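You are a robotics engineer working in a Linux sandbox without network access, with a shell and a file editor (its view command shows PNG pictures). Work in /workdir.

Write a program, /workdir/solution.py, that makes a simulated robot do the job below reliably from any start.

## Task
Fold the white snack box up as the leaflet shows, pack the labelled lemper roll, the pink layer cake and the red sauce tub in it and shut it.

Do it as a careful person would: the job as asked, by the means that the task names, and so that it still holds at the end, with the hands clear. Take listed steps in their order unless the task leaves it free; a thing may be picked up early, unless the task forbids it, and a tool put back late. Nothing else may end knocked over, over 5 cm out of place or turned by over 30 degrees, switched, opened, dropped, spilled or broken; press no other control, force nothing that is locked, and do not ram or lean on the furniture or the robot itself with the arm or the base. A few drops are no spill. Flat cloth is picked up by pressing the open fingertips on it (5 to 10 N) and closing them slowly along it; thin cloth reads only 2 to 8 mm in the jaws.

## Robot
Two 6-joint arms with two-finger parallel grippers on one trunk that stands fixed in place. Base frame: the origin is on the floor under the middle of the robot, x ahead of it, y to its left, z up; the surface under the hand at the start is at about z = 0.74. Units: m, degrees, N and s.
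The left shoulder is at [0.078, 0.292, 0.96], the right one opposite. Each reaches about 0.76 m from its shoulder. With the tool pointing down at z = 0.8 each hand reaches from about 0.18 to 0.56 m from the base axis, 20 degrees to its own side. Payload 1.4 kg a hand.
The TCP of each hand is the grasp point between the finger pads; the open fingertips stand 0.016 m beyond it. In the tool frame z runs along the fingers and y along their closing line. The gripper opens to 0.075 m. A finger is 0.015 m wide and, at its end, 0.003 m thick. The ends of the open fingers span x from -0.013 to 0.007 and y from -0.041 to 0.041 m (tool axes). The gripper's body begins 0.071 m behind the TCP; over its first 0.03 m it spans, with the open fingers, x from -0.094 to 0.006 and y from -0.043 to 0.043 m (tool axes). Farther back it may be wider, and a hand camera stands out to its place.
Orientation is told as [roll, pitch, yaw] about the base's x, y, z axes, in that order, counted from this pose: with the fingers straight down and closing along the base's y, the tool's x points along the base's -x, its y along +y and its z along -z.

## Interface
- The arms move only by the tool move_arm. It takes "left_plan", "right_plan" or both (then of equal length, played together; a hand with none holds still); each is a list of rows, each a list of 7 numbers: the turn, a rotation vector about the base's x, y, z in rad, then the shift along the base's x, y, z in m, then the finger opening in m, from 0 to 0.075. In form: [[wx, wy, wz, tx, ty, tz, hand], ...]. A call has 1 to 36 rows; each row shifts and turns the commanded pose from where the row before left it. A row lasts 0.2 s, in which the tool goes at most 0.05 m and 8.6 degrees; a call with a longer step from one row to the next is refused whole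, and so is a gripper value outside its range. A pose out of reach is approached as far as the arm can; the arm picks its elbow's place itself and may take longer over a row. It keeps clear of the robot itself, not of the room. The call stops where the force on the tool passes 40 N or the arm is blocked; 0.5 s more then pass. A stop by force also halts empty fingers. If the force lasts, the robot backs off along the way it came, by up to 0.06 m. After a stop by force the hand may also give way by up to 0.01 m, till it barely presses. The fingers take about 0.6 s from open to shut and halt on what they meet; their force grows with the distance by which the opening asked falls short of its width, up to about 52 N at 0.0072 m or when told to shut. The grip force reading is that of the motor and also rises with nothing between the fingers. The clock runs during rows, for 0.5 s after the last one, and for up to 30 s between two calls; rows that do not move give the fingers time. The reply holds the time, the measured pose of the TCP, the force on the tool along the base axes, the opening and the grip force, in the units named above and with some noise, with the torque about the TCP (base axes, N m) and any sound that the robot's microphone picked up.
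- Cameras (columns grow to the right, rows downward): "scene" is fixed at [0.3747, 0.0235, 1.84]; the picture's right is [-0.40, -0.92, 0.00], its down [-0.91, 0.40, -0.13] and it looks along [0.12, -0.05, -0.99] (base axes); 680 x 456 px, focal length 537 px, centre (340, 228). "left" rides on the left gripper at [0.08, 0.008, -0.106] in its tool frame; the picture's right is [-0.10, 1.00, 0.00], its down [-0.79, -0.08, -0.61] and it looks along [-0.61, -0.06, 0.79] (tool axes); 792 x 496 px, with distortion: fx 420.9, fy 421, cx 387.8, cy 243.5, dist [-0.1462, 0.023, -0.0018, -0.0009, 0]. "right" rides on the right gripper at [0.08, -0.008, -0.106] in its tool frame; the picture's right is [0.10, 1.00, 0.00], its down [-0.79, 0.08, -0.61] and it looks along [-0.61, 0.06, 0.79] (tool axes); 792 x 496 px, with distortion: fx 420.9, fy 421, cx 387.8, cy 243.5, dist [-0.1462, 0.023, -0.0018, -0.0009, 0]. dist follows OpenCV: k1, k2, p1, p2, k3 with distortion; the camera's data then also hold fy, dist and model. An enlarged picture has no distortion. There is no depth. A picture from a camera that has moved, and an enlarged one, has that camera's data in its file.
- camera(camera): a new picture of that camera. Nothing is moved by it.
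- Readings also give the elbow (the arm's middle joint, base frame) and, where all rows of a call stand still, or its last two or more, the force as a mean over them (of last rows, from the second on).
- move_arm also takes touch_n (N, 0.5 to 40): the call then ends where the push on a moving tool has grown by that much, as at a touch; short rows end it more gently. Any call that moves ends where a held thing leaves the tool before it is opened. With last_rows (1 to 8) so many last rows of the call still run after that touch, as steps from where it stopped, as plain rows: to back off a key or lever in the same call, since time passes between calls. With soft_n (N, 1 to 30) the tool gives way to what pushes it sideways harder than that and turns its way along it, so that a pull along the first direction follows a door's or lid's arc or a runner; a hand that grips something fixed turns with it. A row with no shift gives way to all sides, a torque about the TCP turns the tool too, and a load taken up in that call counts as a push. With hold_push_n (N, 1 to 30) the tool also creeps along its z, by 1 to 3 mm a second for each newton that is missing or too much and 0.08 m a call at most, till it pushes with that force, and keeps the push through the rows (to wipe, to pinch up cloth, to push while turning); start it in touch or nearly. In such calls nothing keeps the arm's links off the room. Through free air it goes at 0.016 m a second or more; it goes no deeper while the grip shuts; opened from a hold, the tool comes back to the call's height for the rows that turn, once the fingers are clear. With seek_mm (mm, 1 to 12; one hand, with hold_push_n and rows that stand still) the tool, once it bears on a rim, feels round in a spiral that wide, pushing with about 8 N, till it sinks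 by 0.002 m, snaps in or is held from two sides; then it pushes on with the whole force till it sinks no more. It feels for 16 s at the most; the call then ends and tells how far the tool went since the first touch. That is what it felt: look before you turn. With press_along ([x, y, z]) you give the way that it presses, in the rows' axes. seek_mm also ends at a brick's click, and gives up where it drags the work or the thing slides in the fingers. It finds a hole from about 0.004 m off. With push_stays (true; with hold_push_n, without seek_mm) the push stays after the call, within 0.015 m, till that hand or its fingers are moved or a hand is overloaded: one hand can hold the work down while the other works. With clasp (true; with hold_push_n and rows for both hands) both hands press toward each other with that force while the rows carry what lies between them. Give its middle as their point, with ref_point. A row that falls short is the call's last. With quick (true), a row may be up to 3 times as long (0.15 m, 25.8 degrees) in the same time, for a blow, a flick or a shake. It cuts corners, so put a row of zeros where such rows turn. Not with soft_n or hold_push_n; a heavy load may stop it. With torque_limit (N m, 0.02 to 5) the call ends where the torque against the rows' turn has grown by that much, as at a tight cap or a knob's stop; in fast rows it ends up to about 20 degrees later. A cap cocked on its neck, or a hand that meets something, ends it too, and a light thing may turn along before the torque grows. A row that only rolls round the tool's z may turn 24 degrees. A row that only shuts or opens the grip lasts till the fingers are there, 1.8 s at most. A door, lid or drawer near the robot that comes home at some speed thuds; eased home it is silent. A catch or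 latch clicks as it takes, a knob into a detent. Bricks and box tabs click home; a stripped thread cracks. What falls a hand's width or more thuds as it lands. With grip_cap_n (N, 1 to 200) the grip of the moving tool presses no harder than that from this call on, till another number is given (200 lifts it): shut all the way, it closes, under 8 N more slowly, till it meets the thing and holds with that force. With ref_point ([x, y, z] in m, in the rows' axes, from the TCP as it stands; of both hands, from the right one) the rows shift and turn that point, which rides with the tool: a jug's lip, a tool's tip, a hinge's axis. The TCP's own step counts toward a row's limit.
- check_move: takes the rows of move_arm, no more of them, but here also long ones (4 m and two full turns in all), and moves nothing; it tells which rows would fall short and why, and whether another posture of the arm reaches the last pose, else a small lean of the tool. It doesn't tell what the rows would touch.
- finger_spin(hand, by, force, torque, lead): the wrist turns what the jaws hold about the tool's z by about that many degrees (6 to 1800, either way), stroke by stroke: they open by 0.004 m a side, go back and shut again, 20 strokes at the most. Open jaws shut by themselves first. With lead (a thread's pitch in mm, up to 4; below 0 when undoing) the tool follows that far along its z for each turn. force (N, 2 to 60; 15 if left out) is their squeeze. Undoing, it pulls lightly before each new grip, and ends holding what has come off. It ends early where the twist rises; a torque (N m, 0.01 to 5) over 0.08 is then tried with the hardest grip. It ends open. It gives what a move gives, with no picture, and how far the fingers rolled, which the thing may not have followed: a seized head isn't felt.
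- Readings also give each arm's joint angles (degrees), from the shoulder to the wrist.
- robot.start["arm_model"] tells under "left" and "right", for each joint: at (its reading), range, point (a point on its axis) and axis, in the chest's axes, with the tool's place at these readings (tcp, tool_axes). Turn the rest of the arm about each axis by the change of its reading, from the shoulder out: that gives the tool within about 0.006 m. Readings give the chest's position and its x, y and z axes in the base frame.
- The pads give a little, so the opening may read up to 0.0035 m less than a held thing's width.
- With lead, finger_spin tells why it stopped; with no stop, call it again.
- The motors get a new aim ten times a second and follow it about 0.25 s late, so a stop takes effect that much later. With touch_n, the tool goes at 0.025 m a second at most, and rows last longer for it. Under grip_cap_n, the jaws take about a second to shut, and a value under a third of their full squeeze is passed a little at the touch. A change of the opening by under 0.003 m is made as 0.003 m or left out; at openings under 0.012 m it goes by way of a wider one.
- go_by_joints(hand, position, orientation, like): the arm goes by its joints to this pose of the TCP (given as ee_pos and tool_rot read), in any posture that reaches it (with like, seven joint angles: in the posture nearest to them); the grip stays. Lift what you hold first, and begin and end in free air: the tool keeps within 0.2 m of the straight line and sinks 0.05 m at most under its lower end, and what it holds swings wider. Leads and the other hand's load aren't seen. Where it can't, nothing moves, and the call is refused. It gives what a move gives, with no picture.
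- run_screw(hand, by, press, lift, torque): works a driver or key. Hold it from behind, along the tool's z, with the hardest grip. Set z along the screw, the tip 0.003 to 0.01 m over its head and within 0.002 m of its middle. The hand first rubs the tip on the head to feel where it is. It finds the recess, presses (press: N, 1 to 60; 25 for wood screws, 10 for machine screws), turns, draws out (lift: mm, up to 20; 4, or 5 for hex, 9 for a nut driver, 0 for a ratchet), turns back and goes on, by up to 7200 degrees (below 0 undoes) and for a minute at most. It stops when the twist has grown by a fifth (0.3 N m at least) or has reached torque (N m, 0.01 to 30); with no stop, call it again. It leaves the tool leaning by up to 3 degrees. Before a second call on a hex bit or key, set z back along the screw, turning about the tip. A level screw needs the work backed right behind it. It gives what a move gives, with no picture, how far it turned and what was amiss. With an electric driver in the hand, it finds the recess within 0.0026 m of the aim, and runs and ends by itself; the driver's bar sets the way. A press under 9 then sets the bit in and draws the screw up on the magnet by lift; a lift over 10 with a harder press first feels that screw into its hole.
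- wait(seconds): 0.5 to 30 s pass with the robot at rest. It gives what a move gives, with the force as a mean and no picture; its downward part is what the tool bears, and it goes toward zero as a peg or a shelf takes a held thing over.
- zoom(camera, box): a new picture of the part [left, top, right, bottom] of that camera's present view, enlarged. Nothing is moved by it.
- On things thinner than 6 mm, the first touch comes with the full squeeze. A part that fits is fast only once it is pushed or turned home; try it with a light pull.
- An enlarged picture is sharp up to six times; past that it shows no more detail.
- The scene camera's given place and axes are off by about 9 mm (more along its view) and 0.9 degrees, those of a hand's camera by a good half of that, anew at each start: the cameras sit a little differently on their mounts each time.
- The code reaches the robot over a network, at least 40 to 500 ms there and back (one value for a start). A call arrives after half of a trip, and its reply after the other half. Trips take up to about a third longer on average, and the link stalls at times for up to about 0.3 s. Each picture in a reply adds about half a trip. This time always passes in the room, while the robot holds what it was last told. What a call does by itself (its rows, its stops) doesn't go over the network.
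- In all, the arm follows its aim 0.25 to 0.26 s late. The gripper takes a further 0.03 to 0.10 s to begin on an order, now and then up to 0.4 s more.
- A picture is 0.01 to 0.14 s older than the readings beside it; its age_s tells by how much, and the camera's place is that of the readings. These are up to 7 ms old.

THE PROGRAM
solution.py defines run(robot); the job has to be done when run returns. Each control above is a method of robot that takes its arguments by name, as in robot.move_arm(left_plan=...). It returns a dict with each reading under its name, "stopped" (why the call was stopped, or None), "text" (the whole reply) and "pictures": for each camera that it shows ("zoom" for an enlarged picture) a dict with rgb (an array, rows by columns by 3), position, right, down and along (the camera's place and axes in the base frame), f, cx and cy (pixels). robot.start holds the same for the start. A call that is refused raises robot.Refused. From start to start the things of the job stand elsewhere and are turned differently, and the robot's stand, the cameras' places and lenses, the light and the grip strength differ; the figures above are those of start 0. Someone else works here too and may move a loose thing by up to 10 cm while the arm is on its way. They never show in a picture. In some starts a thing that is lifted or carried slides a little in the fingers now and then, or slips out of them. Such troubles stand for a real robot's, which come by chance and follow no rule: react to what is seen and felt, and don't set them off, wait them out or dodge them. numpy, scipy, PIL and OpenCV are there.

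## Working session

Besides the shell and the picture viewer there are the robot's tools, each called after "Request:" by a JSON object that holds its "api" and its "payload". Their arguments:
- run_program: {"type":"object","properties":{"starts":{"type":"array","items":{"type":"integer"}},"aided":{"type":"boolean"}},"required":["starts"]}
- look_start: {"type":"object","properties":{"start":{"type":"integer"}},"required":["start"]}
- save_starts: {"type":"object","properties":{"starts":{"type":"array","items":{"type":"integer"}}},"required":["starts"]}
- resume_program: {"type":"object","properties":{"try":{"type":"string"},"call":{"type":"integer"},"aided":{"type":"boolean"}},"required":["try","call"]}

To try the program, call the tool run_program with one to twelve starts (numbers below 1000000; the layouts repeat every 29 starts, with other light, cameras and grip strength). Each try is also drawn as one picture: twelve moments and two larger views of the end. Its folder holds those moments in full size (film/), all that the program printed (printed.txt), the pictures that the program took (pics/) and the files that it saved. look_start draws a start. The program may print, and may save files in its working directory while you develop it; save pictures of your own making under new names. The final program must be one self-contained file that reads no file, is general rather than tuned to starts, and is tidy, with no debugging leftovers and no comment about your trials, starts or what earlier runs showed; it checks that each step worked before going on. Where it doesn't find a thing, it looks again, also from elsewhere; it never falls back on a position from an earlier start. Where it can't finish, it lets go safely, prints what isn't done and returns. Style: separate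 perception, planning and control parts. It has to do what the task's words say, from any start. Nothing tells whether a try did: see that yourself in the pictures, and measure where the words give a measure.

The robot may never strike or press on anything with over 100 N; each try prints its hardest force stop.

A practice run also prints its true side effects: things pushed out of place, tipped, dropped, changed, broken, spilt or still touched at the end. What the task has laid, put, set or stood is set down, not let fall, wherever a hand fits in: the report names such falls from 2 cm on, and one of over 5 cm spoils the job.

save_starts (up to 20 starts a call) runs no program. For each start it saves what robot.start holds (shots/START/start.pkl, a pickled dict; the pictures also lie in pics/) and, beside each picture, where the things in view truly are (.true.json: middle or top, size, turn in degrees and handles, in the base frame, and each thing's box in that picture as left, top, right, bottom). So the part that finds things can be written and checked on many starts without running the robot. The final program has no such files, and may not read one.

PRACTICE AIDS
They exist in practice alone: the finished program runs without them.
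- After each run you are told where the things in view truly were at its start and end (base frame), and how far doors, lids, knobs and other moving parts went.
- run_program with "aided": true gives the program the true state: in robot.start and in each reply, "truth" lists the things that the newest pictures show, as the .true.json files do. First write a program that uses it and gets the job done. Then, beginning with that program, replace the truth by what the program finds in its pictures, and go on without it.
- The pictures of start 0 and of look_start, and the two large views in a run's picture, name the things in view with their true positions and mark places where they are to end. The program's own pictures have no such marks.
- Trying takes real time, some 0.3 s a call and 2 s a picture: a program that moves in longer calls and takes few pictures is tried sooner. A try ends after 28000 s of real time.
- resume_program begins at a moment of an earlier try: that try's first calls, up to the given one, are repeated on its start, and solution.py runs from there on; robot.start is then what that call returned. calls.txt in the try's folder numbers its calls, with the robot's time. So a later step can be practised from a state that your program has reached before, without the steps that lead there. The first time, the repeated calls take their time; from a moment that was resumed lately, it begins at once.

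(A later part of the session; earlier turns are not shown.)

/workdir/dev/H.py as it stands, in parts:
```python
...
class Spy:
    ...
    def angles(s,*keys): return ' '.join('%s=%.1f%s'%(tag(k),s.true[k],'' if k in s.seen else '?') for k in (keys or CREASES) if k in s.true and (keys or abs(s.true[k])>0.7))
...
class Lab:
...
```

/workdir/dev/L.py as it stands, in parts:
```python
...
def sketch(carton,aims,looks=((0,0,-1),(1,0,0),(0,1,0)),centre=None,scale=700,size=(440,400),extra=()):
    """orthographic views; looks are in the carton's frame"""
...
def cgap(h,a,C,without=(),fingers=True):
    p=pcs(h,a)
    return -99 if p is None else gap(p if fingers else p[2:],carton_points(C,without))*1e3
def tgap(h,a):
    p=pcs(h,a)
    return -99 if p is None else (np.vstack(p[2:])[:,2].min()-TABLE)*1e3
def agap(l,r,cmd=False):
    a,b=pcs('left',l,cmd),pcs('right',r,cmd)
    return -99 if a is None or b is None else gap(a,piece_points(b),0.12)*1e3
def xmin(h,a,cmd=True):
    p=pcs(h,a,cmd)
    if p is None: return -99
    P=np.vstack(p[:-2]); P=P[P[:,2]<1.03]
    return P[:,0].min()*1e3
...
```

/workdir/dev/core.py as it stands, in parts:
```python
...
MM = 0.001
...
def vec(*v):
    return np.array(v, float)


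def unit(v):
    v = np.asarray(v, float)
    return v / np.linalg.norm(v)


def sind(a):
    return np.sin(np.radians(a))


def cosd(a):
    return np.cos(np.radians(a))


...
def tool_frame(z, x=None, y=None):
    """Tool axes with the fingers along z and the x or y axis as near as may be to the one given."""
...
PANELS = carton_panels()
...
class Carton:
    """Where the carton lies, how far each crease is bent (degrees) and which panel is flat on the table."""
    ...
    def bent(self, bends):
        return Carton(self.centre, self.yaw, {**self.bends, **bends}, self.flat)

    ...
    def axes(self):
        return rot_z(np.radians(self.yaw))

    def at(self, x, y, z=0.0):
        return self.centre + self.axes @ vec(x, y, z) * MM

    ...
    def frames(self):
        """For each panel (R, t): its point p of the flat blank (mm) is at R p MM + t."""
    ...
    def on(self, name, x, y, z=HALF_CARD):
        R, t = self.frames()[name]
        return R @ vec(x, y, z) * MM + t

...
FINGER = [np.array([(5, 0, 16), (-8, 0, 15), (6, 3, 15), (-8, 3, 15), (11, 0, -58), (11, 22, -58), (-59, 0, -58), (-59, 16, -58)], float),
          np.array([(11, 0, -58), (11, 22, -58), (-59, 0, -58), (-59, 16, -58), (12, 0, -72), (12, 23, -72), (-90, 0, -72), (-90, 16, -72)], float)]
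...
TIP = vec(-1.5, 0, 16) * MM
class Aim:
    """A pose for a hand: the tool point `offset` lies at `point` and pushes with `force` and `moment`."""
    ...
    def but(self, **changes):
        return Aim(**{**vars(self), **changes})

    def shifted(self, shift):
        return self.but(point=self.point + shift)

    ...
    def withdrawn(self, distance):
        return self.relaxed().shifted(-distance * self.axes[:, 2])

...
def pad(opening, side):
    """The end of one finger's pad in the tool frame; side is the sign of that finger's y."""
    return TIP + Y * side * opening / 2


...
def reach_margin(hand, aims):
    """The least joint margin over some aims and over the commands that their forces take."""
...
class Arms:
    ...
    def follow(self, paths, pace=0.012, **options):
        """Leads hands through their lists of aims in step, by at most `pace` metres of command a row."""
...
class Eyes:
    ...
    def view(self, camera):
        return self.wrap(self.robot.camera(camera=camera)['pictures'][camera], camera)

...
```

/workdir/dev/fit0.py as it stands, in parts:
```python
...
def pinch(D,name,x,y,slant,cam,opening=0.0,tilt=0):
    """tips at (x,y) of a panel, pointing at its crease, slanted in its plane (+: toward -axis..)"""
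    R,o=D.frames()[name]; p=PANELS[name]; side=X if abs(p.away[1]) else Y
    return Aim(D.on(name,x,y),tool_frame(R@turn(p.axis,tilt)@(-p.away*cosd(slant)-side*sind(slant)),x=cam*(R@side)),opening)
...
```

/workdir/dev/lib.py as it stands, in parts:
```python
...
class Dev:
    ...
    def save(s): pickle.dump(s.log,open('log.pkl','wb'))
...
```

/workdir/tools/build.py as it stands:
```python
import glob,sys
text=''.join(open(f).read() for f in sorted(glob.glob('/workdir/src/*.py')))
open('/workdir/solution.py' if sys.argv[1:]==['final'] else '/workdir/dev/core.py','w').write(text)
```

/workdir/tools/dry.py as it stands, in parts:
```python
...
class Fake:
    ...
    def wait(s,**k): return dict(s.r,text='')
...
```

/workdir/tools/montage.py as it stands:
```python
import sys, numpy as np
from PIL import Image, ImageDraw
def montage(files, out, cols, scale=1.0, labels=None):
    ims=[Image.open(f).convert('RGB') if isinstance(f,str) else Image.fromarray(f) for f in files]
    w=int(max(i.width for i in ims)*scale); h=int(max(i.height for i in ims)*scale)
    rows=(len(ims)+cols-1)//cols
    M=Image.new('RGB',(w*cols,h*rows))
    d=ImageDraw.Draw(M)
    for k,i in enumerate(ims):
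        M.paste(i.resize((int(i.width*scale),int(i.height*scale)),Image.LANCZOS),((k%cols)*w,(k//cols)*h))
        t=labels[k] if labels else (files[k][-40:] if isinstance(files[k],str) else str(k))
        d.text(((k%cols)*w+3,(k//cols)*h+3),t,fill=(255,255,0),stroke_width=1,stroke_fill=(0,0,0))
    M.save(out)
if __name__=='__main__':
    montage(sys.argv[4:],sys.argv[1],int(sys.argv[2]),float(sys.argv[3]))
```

Request:
{"api": "resume_program", "payload": {"try": "runs/033_start28", "call": 32, "aided": true}}

```text
start 28: the program ran to its end; ended at 147 s after 31 calls; force stops 0; side effects: sb box front is still touched; picture: runs/038_start28/film.png
truly, at the start (base frame, m): white snack box middle [0.458, -0.008, 0.741], turned 179.0 degrees; labelled lemper roll middle [0.538, 0.311, 0.757], turned -80.0 degrees; white snack box inside top [0.458, -0.012, 0.743], turned 179.0 degrees; pink layer cake middle [0.326, 0.187, 0.751], turned 53.0 degrees; red sauce tub middle [0.518, -0.384, 0.753], turned -85.0 degrees; white snack box right lid wing middle [0.343, -0.192, 0.741], turned to 0.0 degrees (shut 90.0, open 0.0); white snack box right back ear middle [0.334, -0.097, 0.741], turned to 0.0 degrees (shut 90.0, open 0.0); white snack box lid middle [0.454, -0.194, 0.741], turned to -0.0 degrees (shut 90.0, open 0.0); white snack box back wall middle [0.456, -0.102, 0.741], turned to -0.0 degrees (shut 90.0, open 0.0); white snack box tuck flap middle [0.452, -0.283, 0.741], turned to -0.0 degrees (shut 90.0, open 0.0); white snack box right front ear middle [0.338, 0.088, 0.741], turned to -0.0 degrees (shut 90.0, open 0.0); white snack box right outer wall middle [0.327, -0.005, 0.741], turned to 0.0 degrees (shut 90.0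, open 0.0); white snack box right wall top middle [0.292, -0.004, 0.741], turned to 0.0 degrees (shut 90.0, open 0.0); white snack box right inner wall middle [0.256, -0.003, 0.741], turned to 0.0 degrees (shut 90.0, open 0.0); white snack box left lid wing middle [0.565, -0.197, 0.741], turned to 0.0 degrees (shut 90.0, open 0.0); white snack box front wall middle [0.461, 0.086, 0.741], turned to 0.0 degrees (shut 90.0, open 0.0)
truly, at the end (base frame, m): white snack box middle [0.444, 0.023, 0.743], turned 159.0 degrees; labelled lemper roll middle [0.538, 0.311, 0.757], turned -80.0 degrees; white snack box inside top [0.443, 0.019, 0.745], turned 159.0 degrees; pink layer cake middle [0.327, 0.188, 0.751], turned 55.0 degrees; red sauce tub middle [0.518, -0.384, 0.753], turned -85.0 degrees; white snack box front wall middle [0.466, 0.08, 0.776], turned to 90.6 degrees (shut 90.0, open 0.0); white snack box left front ear middle [0.581, 0.037, 0.772], turned to -0.4 degrees (shut 90.0, open 0.0); white snack box left outer wall middle [0.567, -0.023, 0.742], turned to 1.1 degrees (shut 90.0, open 0.0); white snack box back wall middle [0.419, -0.047, 0.773], turned to 66.9 degrees (shut 90.0, open 0.0); white snack box left wall top middle [0.601, -0.036, 0.742], turned to 0.0 degrees (shut 90.0, open 0.0); white snack box right front ear middle [0.352, 0.122, 0.777], turned to 1.4 degrees (shut 90.0, open 0.0); white snack box left back ear middle [0.534, -0.089, 0.77], turned to 1.4 degrees (shut 90.0, open 0.0); white snack box right outer wall middle [0.322, 0.069, 0.746], turned to -0.0 degrees (shut 90.0, open 0.0); white snack box left inner wall middle [0.634, -0.048, 0.742], turned to -0.0 degrees (shut 90.0, open 0.0); white snack box lid middle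 [0.408, -0.081, 0.858], turned to 0.3 degrees (shut 90.0, open 0.0); white snack box right back ear middle [0.304, -0.004, 0.774], turned to -1.5 degrees (shut 90.0, open 0.0)
truly, parts that move: white snack box right lid wing turns from 90 (shut) to 0 (open) degrees: 0 at the start, 0 to 0.2 on the way, 0.2 at the end; white snack box right back ear turns from 90 (shut) to 0 (open) degrees: 0 at the start, -1.6 to 0.2 on the way, -1.5 at the end; white snack box lid turns from 90 (shut) to 0 (open) degrees: -0 at the start, -0 to 8.9 on the way, 0.3 at the end; white snack box back wall turns from 90 (shut) to 0 (open) degrees: -0 at the start, -0 to 138.4 on the way, 66.9 at the end; white snack box tuck flap turns from 90 (shut) to 0 (open) degrees: -0 at the start, -0 to 1.2 on the way, 1.2 at the end; white snack box right front ear turns from 90 (shut) to 0 (open) degrees: -0 at the start, -0 to 1.4 on the way, 1.4 at the end; white snack box right outer wall turns from 90 (shut) to 0 (open) degrees: 0 at the start, -0.9 to 2.5 on the way, -0 at the end; white snack box right wall top turns from 90 (shut) to 0 (open) degrees: 0 at the start, 0 to 0 on the way, -0 at the end
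#33 lift l [ 37.1 -27.1 164.3] F[ 0.   4.5 -4.8] | back=58.2 front=8.4 lid=0.3
#35 off l [  36.  -117.4  164.3] F[-0.2 -0.1  0.8] | back=19.3 front=0.4 lid=0.3
   est [459.2  -3.5] -180.6 box [459 -11 762] yaw 179.0 tilt 19 | back=19.3
#38 seen l [ -14.6 -117.6   99.7] F[-0.1  0.1 -0.3] | back=19.3 front=0.4 lid=0.3
#41 pinched l [-38.3 -37.1  91.3] F[ 0.1 -0.   0.9] | back=41.4 front=3.7 lid=0.3
0.0024
MARK frontpinched2 44
#45 fold l [-26.7 -41.8 120.4] F[-0.3 -0.4 -1. ] | back=46.2 front=8.0 lid=0.6?
      box [436   9 802] yaw 160.0 tilt 53
#46 fold l [-21.2 -21.9 126.4] F[ 0.   0.1 -2.7] | back=57.8 front=12.6 lid=0.6?
      box [433   0 801] yaw 160.0 tilt 62
#47 fold l [ -9.6  14.1 133.1] F[-0.2 -0.6 -2.6] | back=66.0 front=15.8 lid=0.6?
      box [422 -28 804] yaw 159.0 tilt 70
#48 fold l [  1.8  45.  136. ] F[-0.9  0.  -4. ] | back=83.8 front=14.1 lid=0.4
      box [417 -42 803] yaw 159.0 tilt 84
#49 fold l [ -45.6 -138.1  115.3] F[ 0.  -0.4 -0. ] | back=50.5 front=7.2 lid=0.4?
      box [451 116 797] yaw 147.0 tilt 53
#50 fold l [ -33.9 -117.7  124.3] F[ 0.1  0.1 -2.6] | back=63.5 front=11.7 lid=0.4?
      box [445 108 798] yaw 147.0 tilt 64
#51 fold l [-15.9 -85.2 132.3] F[ 0.4  0.3 -2.9] | back=74.8 front=13.7 lid=0.4
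      box [434  87 802] yaw 148.0 tilt 75
#52 fold l [  5.9 -50.8 136. ] F[-1.   0.7 -5.9] | back=92.4 front=10.4 lid=0.3
      box [423  70 803] yaw 148.0 tilt 92
#53 fold l [ 26.4 -14.  127.1] F[-2.8  0.1 -7.8] | back=111.6 front=4.1 lid=0.5
      box [413  52 799] yaw 148.0 tilt 112
#54 fold l [42.  19.5 99.1] F[-2.5 -0.7 -6.4] | back=134.6 front=-5.3 lid=0.5
      box [408  38 785] yaw 148.0 tilt 135
#55 fold l [50.9 36.1 86.7] F[-4.  -0.7 -9.5] | back=138.1 front=-1.6 lid=8.9
      box [404  31 785] yaw 148.0 tilt 147
#56 held l [51.  36.4 86.3] F[-4.  -0.7 -9.4] | back=138.4 front=-1.7 lid=8.7
MARK backheld 56
#58 back l [-33.7 -50.9 101.9] F[ 0.3  0.2 -0.4] | back=66.6 front=-0.8 lid=8.7?
#60 front l [-40.5 -68.3  15. ] F[-0.1 -1.2 -2.5] | back=66.9 front=116.7 lid=0.3
#63 front l [-43.9 -74.7  16. ] F[ 0.3 -0.5 -1.5] | back=66.9 front=90.6 lid=0.3
MARK wallsup 63
```

```bash
cd /workdir; cp solution.py /tmp/y1.py; cat > solution.py <<'EOF'
import sys; sys.path.insert(0,'/workdir/dev')
from H import *
def run(robot):
    L=Lab(robot,'backheld'); A,E,I,J=L.A,L.E,L.I,L.J; K=('back','front','lid'); h='left'; SL=25
    def grip(D,o=0.0): return pinch(D,'front',-40,-74,SL,1,o)
    def pressed(a,at,f): return a.but(force=-f*Z,moment=np.cross(at-a.point,-f*Z))
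    def st(b,fr=0,flat='back'): return Carton((0.47,0.15),148,flat=flat).bent({'back':b,'front':fr})
    def go(b,f,pace=0.012,o=0.0):
        D=st(b); A.follow({h:[pressed(grip(D,o),D.at(0,61.5),f)]},pace=pace); say('go %d'%b)
    def say(t): print(t,'t=%.0f'%L.spy.time,L.spy.angles(*K),'tilt',L.spy.box['tilt'])
    I.view('scene')
    for b in (130,110,95): go(b,2)
    go(85,1); go(85,0,o=0.05)
    for s in (2,10,30): J.wait(s); say('wait')
    go(80,0,o=0.05); go(80,0); I.view('scene')
    for b in (75,70,60,45): go(b,1,0.008)
    J.wait(10); say('wait'); I.view('scene')
    for b in (70,100,120,140): go(b,4)
    go(148,5)
    for b in (120,90): go(b,2)
    go(82,0,o=0.05); J.wait(5); say('wait')
EOF
python3 tools/dry.py 2>&1 | tail
```

```text
dry ok 19 calls 84 rows
```

Request:
{"api": "resume_program", "payload": {"try": "runs/038_start28", "call": 56, "aided": true}}

```text
start 28: the program ran to its end; ended at 220 s after 27 calls; force stops 0; side effects: none; picture: runs/039_start28/film.png
truly, at the start (base frame, m): white snack box middle [0.458, -0.008, 0.741], turned 179.0 degrees; labelled lemper roll middle [0.538, 0.311, 0.757], turned -80.0 degrees; white snack box inside top [0.458, -0.012, 0.743], turned 179.0 degrees; pink layer cake middle [0.326, 0.187, 0.751], turned 53.0 degrees; red sauce tub middle [0.518, -0.384, 0.753], turned -85.0 degrees; white snack box right lid wing middle [0.343, -0.192, 0.741], turned to 0.0 degrees (shut 90.0, open 0.0); white snack box right back ear middle [0.334, -0.097, 0.741], turned to 0.0 degrees (shut 90.0, open 0.0); white snack box lid middle [0.454, -0.194, 0.741], turned to -0.0 degrees (shut 90.0, open 0.0); white snack box back wall middle [0.456, -0.102, 0.741], turned to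 -0.0 degrees (shut 90.0, open 0.0); white snack box tuck flap middle [0.452, -0.283, 0.741], turned to -0.0 degrees (shut 90.0, open 0.0); white snack box right front ear middle [0.338, 0.088, 0.741], turned to -0.0 degrees (shut 90.0, open 0.0); white snack box right outer wall middle [0.327, -0.005, 0.741], turned to 0.0 degrees (shut 90.0, open 0.0); white snack box right wall top middle [0.292, -0.004, 0.741], turned to 0.0 degrees (shut 90.0, open 0.0); white snack box right inner wall middle [0.256, -0.003, 0.741], turned to 0.0 degrees (shut 90.0, open 0.0); white snack box left lid wing middle [0.565, -0.197, 0.741], turned to 0.0 degrees (shut 90.0, open 0.0); white snack box front wall middle [0.461, 0.086, 0.741], turned to 0.0 degrees (shut 90.0, open 0.0)
truly, at the end (base frame, m): white snack box middle [0.448, 0.101, 0.802], turned 148.0 degrees; labelled lemper roll middle [0.538, 0.311, 0.757], turned -80.0 degrees; white snack box inside top [0.447, 0.099, 0.799], turned 148.0 degrees; pink layer cake middle [0.335, 0.201, 0.751], turned 59.0 degrees; red sauce tub middle [0.518, -0.384, 0.753], turned -85.0 degrees; white snack box front wall middle [0.456, 0.114, 0.895], turned to -0.1 degrees (shut 90.0, open 0.0); white snack box left front ear middle [0.56, 0.049, 0.894], turned to 0.0 degrees (shut 90.0, open 0.0); white snack box left outer wall middle [0.56, 0.032, 0.802], turned to -1.1 degrees (shut 90.0, open 0.0); white snack box right front ear middle [0.352, 0.178, 0.894], turned to 0.0 degrees (shut 90.0, open 0.0); white snack box back wall middle [0.426, 0.065, 0.742], turned to 80.7 degrees (shut 90.0, open 0.0); white snack box left wall top middle [0.59, 0.014, 0.802], turned to -0.0 degrees (shut 90.0, open 0.0); white snack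 box right outer wall middle [0.337, 0.171, 0.802], turned to -1.0 degrees (shut 90.0, open 0.0); white snack box left back ear middle [0.53, 0.002, 0.742], turned to 0.9 degrees (shut 90.0, open 0.0); white snack box left inner wall middle [0.621, -0.004, 0.802], turned to -0.0 degrees (shut 90.0, open 0.0); white snack box lid middle [0.377, -0.013, 0.742], turned to 0.1 degrees (shut 90.0, open 0.0); white snack box right wall top middle [0.307, 0.19, 0.802], turned to 0.0 degrees (shut 90.0, open 0.0)
truly, parts that move: white snack box right lid wing turns from 90 (shut) to 0 (open) degrees: 0 at the start, 0 to 0.2 on the way, 0.2 at the end; white snack box right back ear turns from 90 (shut) to 0 (open) degrees: 0 at the start, 0 to 0.3 on the way, 0.3 at the end; white snack box lid turns from 90 (shut) to 0 (open) degrees: -0 at the start, -0 to 11.2 on the way, 0.1 at the end; white snack box back wall turns from 90 (shut) to 0 (open) degrees: -0 at the start, -0 to 138.4 on the way, 80.7 at the end; white snack box tuck flap turns from 90 (shut) to 0 (open) degrees: -0 at the start, -0 to 1.2 on the way, 1.1 at the end; white snack box right front ear turns from 90 (shut) to 0 (open) degrees: -0 at the start, -0 to -0 on the way, 0 at the end; white snack box right outer wall turns from 90 (shut) to 0 (open) degrees: 0 at the start, -1 to 2.5 on the way, -1 at the end; white snack box right wall top turns from 90 (shut) to 0 (open) degrees: 0 at the start, 0 to 0 on the way, 0 at the end
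go 130 t=128 back=130.6 front=-1.8 lid=0.4 tilt 131
go 110 t=130 back=109.1 front=0.2 lid=0.5 tilt 110
go 95 t=131 back=93.5 front=0.7 lid=0.6 tilt 94
go 85 t=133 back=84.1 front=0.9 lid=0.6 tilt 85
go 85 t=134 back=81.2 front=0.9 lid=-0.0 tilt 81
wait t=137 back=81.2 front=0.9 lid=-0.0 tilt 81
wait t=147 back=81.2 front=0.9 lid=-0.0 tilt 81
wait t=178 back=81.2 front=0.9 lid=-0.0 tilt 81
go 80 t=179 back=81.2 front=0.9 lid=-0.0 tilt 81
go 80 t=182 back=79.6 front=0.8 lid=-0.0 tilt 80
go 75 t=184 back=75.1 front=0.9 lid=-0.0 tilt 75
go 70 t=185 back=70.1 front=0.9 lid=-0.0? tilt 70
go 60 t=186 back=66.7 front=1.2 lid=-0.0? tilt 60
go 45 t=188 back=66.2 front=2.5 lid=-0.0? tilt 44
wait t=199 back=66.2 front=2.5 lid=-0.0? tilt 44
go 70 t=201 back=66.1 front=7.1 lid=-0.0? tilt 64
go 100 t=203 back=96.6 front=2.5 lid=0.1 tilt 97
go 120 t=205 back=120.1 front=-2.2 lid=0.4 tilt 120
go 140 t=207 back=136.8 front=-2.2 lid=3.4 tilt 140
go 148 t=208 back=138.4 front=-3.1 lid=11.2 tilt 150
go 120 t=210 back=121.9 front=-2.4 lid=0.4 tilt 122
go 90 t=213 back=90.7 front=-0.4 lid=0.4 tilt 91
go 82 t=214 back=80.7 front=-0.1 lid=0.1 tilt 81
wait t=219 back=80.7 front=-0.1 lid=0.1 tilt 81
```

```bash
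cd /workdir
cat >> dev/fit0.py <<'EOF'
def leaning(C,s,inward,forward,roll=0):
    """tool axes in the carton's frame: pointing toward the middle from side s, and toward the lid; camera to the front"""
    z=C.axes@unit(vec(-s*np.tan(np.radians(inward)),np.tan(np.radians(forward)),-1))
    return tool_frame(z,x=C.axes@vec(s*sind(roll),-cosd(roll),0))
def finger_points(opening):
    P=FINGER[0]; pts=np.vstack([P[i]+(P[j]-P[i])*np.linspace(0,1,38)[:,None] for i,j in ((0,4),(2,5),(1,6),(3,7))])+vec(0,opening/MM/2,0)
    return np.vstack([pts,pts*vec(1,-1,1)])*MM
def touch(C,name,x,y,axes,force,opening=0.0,offset=TIP):
    """fingers against a panel's outer face near its point (x,y), pushing"""
    R,t=C.frames()[name]; a=Aim(C.on(name,x,y,0),axes,opening,offset,force=force*R[:,2])
    P=((finger_points(opening)-offset)@axes.T+a.point-t)@R/MM
    hull=PANELS[name].hull.astype(np.float32); near=[p[2] for p in P if cv2.pointPolygonTest(hull,(float(p[0]),float(p[1])),False)>=0]
    return a.shifted(-max(near+[0])*MM*R[:,2])
def holder(C,s,force=8,x=50,slant=25):
    """pinches the front wall on side s"""
    return pinch(C,'front',s*x,-72,s*slant,s).but(force=-force*Z)
def front_ear(C,s):
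    out=[]
    for e in (0,30,60,90,120,150,174):
        D=C.bent({('front ear',s):e}); out.append((D,touch(D,('front ear',s),s*(95+32),-61.5-28,leaning(C,s,18,15),3.3)))
    return out
def back_ear(C,s):
    out=[]
    for e,i,f,b in ((0,48,-5,80),(30,48,0,88),(60,46,10,90),(90,40,22,88),(120,30,33,82),(150,22,40,76),(174,20,42,72)):
        D=C.bent({('back ear',s):e,'back':b}); out.append((D,touch(D,('back ear',s),s*(95+36),61.5+22,leaning(C,s,i,f),2.8)))
    return out
def side_wall(C,s):
    out=[]; C=C.bent({(n,k):90 for n in ('front ear','back ear') for k in (1,-1)})
    for o,psi,i,f,r,op,F in ((12,0,48,10,38,0,2.2),(35,0,45,10,40,0,2.2),(62,0,35,15,42,0,2.0),(90,0,25,18,42,0,2.0),(90,30,15,20,44,0,5),(90,60,8,20,45,30,5),(90,90,0,20,46,62,5),(90,120,0,20,46,58,5),(90,150,0,20,44,36,5),(90,175,0,20,42,12,4)):
        D=C.bent({('outer',s):o,('rim',s):psi/2,('inner',s):psi/2}); ax=leaning(C,s,i,f); op*=MM
        off=pad(op,-s*np.sign(ax[:,1]@C.axes[:,0]))
        out.append((D,touch(D,('inner',s),s*(170+r),5,ax,F,op,off) if psi<100 else Aim(D.on(('inner',s),s*(170+r),5,0),ax,op,off)))
    return out
EOF
cat >> dev/L.py <<'EOF'
def judge(h,steps,hold=None,without=(),text=''):
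    R=[(reach_margin(h,[a]),xmin(h,a),tgap(h,a),cgap(h,a,D,without),99 if hold is None else min(agap(*((a,hold) if h=='left' else (hold,a)),c) for c in (0,1))) for D,a in steps]
    R=np.array(R).round().astype(int); print(text,' '.join('%s %s'%(n,str(R[:,i].tolist()).replace(' ','')) for i,n in enumerate(('reach','xmin','table','card','arm')) if R[:,i].min()<(20,200,20,15,45)[i]))
EOF
cat > /tmp/t1.py <<'EOF'
import sys; sys.path.insert(0,'/workdir/dev')
from L import *
for p in ((0.42,0,270),(0.45,0,270),(0.44,0.0,290),(0.44,0.0,250),(0.44,0.06,270)):
    C=Carton(p[:2],p[2]).bent({'front':90,'back':79}); H=holder(C,-1); print(p)
    judge('left',[(C,H),(C,H.withdrawn(0.07))],None,('front','base'),' hold')
    judge('right',front_ear(C,1),H,(('front ear',1),'front'),' fe')
    judge('right',back_ear(C,1),H,(('back ear',1),),' be')
    judge('right',side_wall(C,1),H,(('inner',1),('outer',1),('rim',1),('front ear',1),('back ear',1)),' sw')
C=Carton((0.44,0),270).bent({'front':90,'back':79}); H=holder(C,-1)
ims=[]
for D,a in (back_ear(C,1)[0],back_ear(C,1)[-1],side_wall(C,1)[7]): ims+=sketch(D,{'left':H,'right':a},size=(400,330),scale=600)
Image.fromarray(np.vstack([np.hstack(ims[i:i+3]) for i in (0,3,6)])).save('view/a.png')
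EOF
python3 /tmp/t1.py
```

```text
(0.42, 0, 270)
 hold card [7,12]
 fe arm [66,57,38,32,27,24,20]
 be card [15,17,6,-10,6,20,8] arm [120,120,120,85,45,41,32]
 sw table [14,78,138,167,171,156,140,114,96,90] card [60,60,60,30,30,15,13,18,18,18] arm [120,120,120,32,46,30,10,15,19,25]
(0.45, 0, 270)
 hold card [7,12]
 fe arm [65,56,36,32,25,22,19]
 be reach [16,39,42,53,60,60,63] card [15,17,6,-10,6,20,8] arm [120,120,106,84,44,41,32]
 sw table [14,78,138,167,171,156,140,114,96,90] card [60,60,60,30,30,15,13,18,16,18] arm [120,120,120,32,47,31,10,15,20,24]
(0.44, 0.0, 290)
 hold card [7,12]
 fe arm [39,43,39,27,24,21,19]
 be reach [-99,-99,15,45,59,70,72] xmin [-99,-99,411,374,348,346,357] table [-99,-99,47,55,59,44,36] card [-99,-99,6,-10,6,17,7] arm [-99,-99,102,67,39,37,29]
 sw reach [-99,5,30,43,48,50,52,58,61,62] xmin [-99,416,385,349,321,313,311,320,322,324] table [-99,78,138,167,171,156,140,114,96,90] card [-99,60,60,30,30,15,13,12,13,11] arm [-99,120,118,32,30,17,10,15,17,24]
(0.44, 0.0, 250)
 hold card [7,12]
 fe xmin [185,208,228,234,229,222,213] arm [38,39,34,22,20,19,20]
 be card [15,14,6,-10,6,17,7] arm [120,120,120,100,65,39,32]
 sw table [14,78,138,167,171,156,140,114,96,90] card [60,60,60,30,30,15,13,12,20,18] arm [120,120,120,32,61,49,10,15,19,23]
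(0.44, 0.06, 270)
 hold card [7,12]
 fe arm [49,51,37,27,24,24,20]
 be card [15,17,6,-10,6,20,8] arm [120,120,110,85,40,41,32]
 sw table [14,78,138,167,171,156,140,114,96,90] card [60,60,60,30,30,15,13,18,22,18] arm [120,120,120,32,57,24,10,15,20,26]
```

View /workdir/view/a.png

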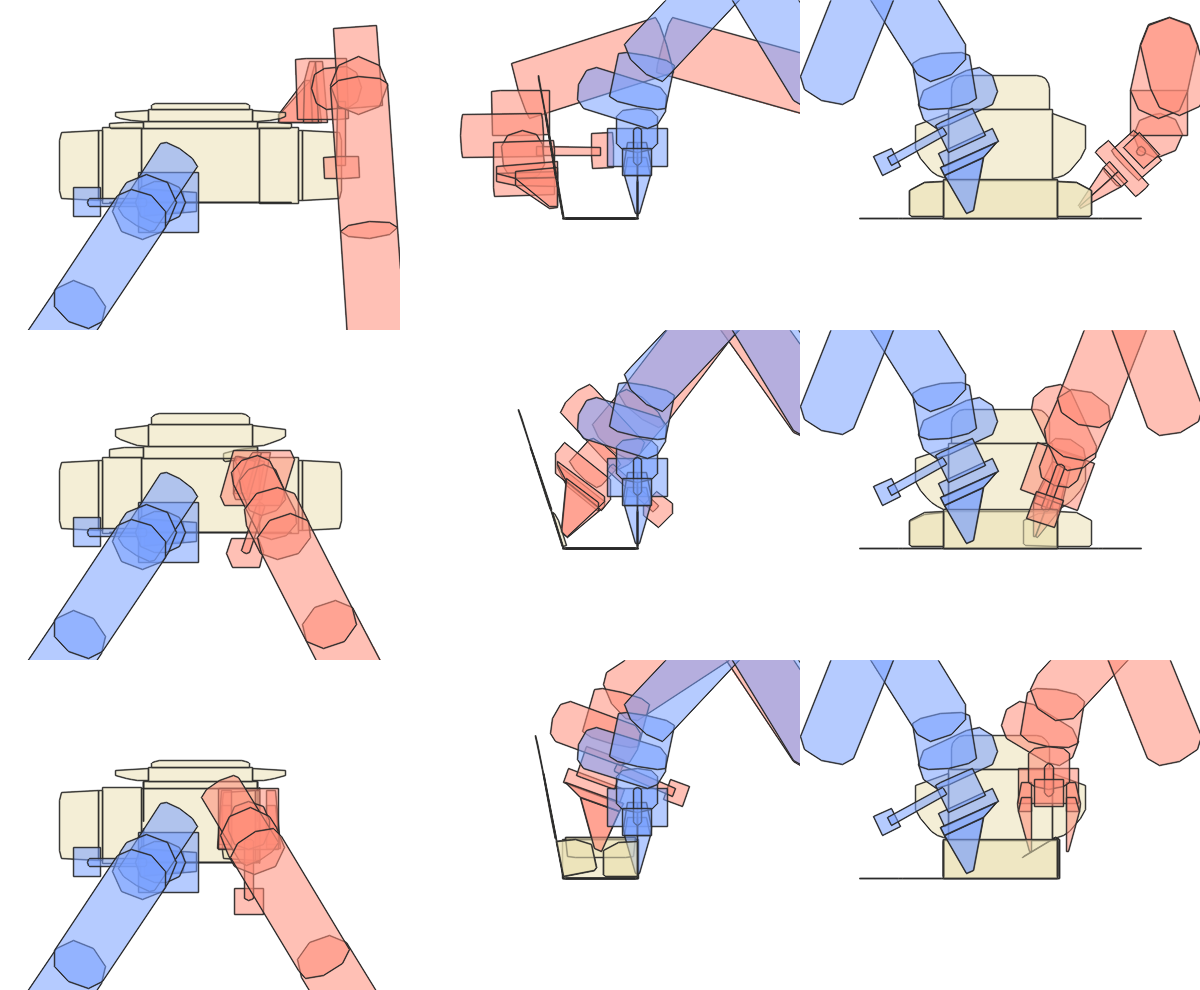

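```bash
cd /workdir; ls src dev tools runs | head -100
```

```text
dev:
H.py
L.py
__pycache__
core.py
fit0.py
kin.py
lib.py

runs:
003_start26
004_start4
005_start4
006_start23
007_start23
008_start23
009_start23
010_start23
011_start23
012_start23
013_start20
014_start20
015_start20
016_start20
017_start20
018_start20
019_start28
020_start28
021_start28
022_start28
023_start22
024_start20
024_start23
024_start28
025_start28
026_start28
027_start28
028_start28
029_start28
030_start28
031_start28
032_start28
033_start28
034_start28
035_start28
036_start28
037_start28
038_start28
039_start28

src:
a_math.py
b_model.py
c_vision.py
d_plan.py
e_control.py
f_senses.py
g_job.py

tools:
build.py
calib.py
calib2.py
dry.py
fingers.py
lag.py
montage.py
rect.py
t_start.py
```

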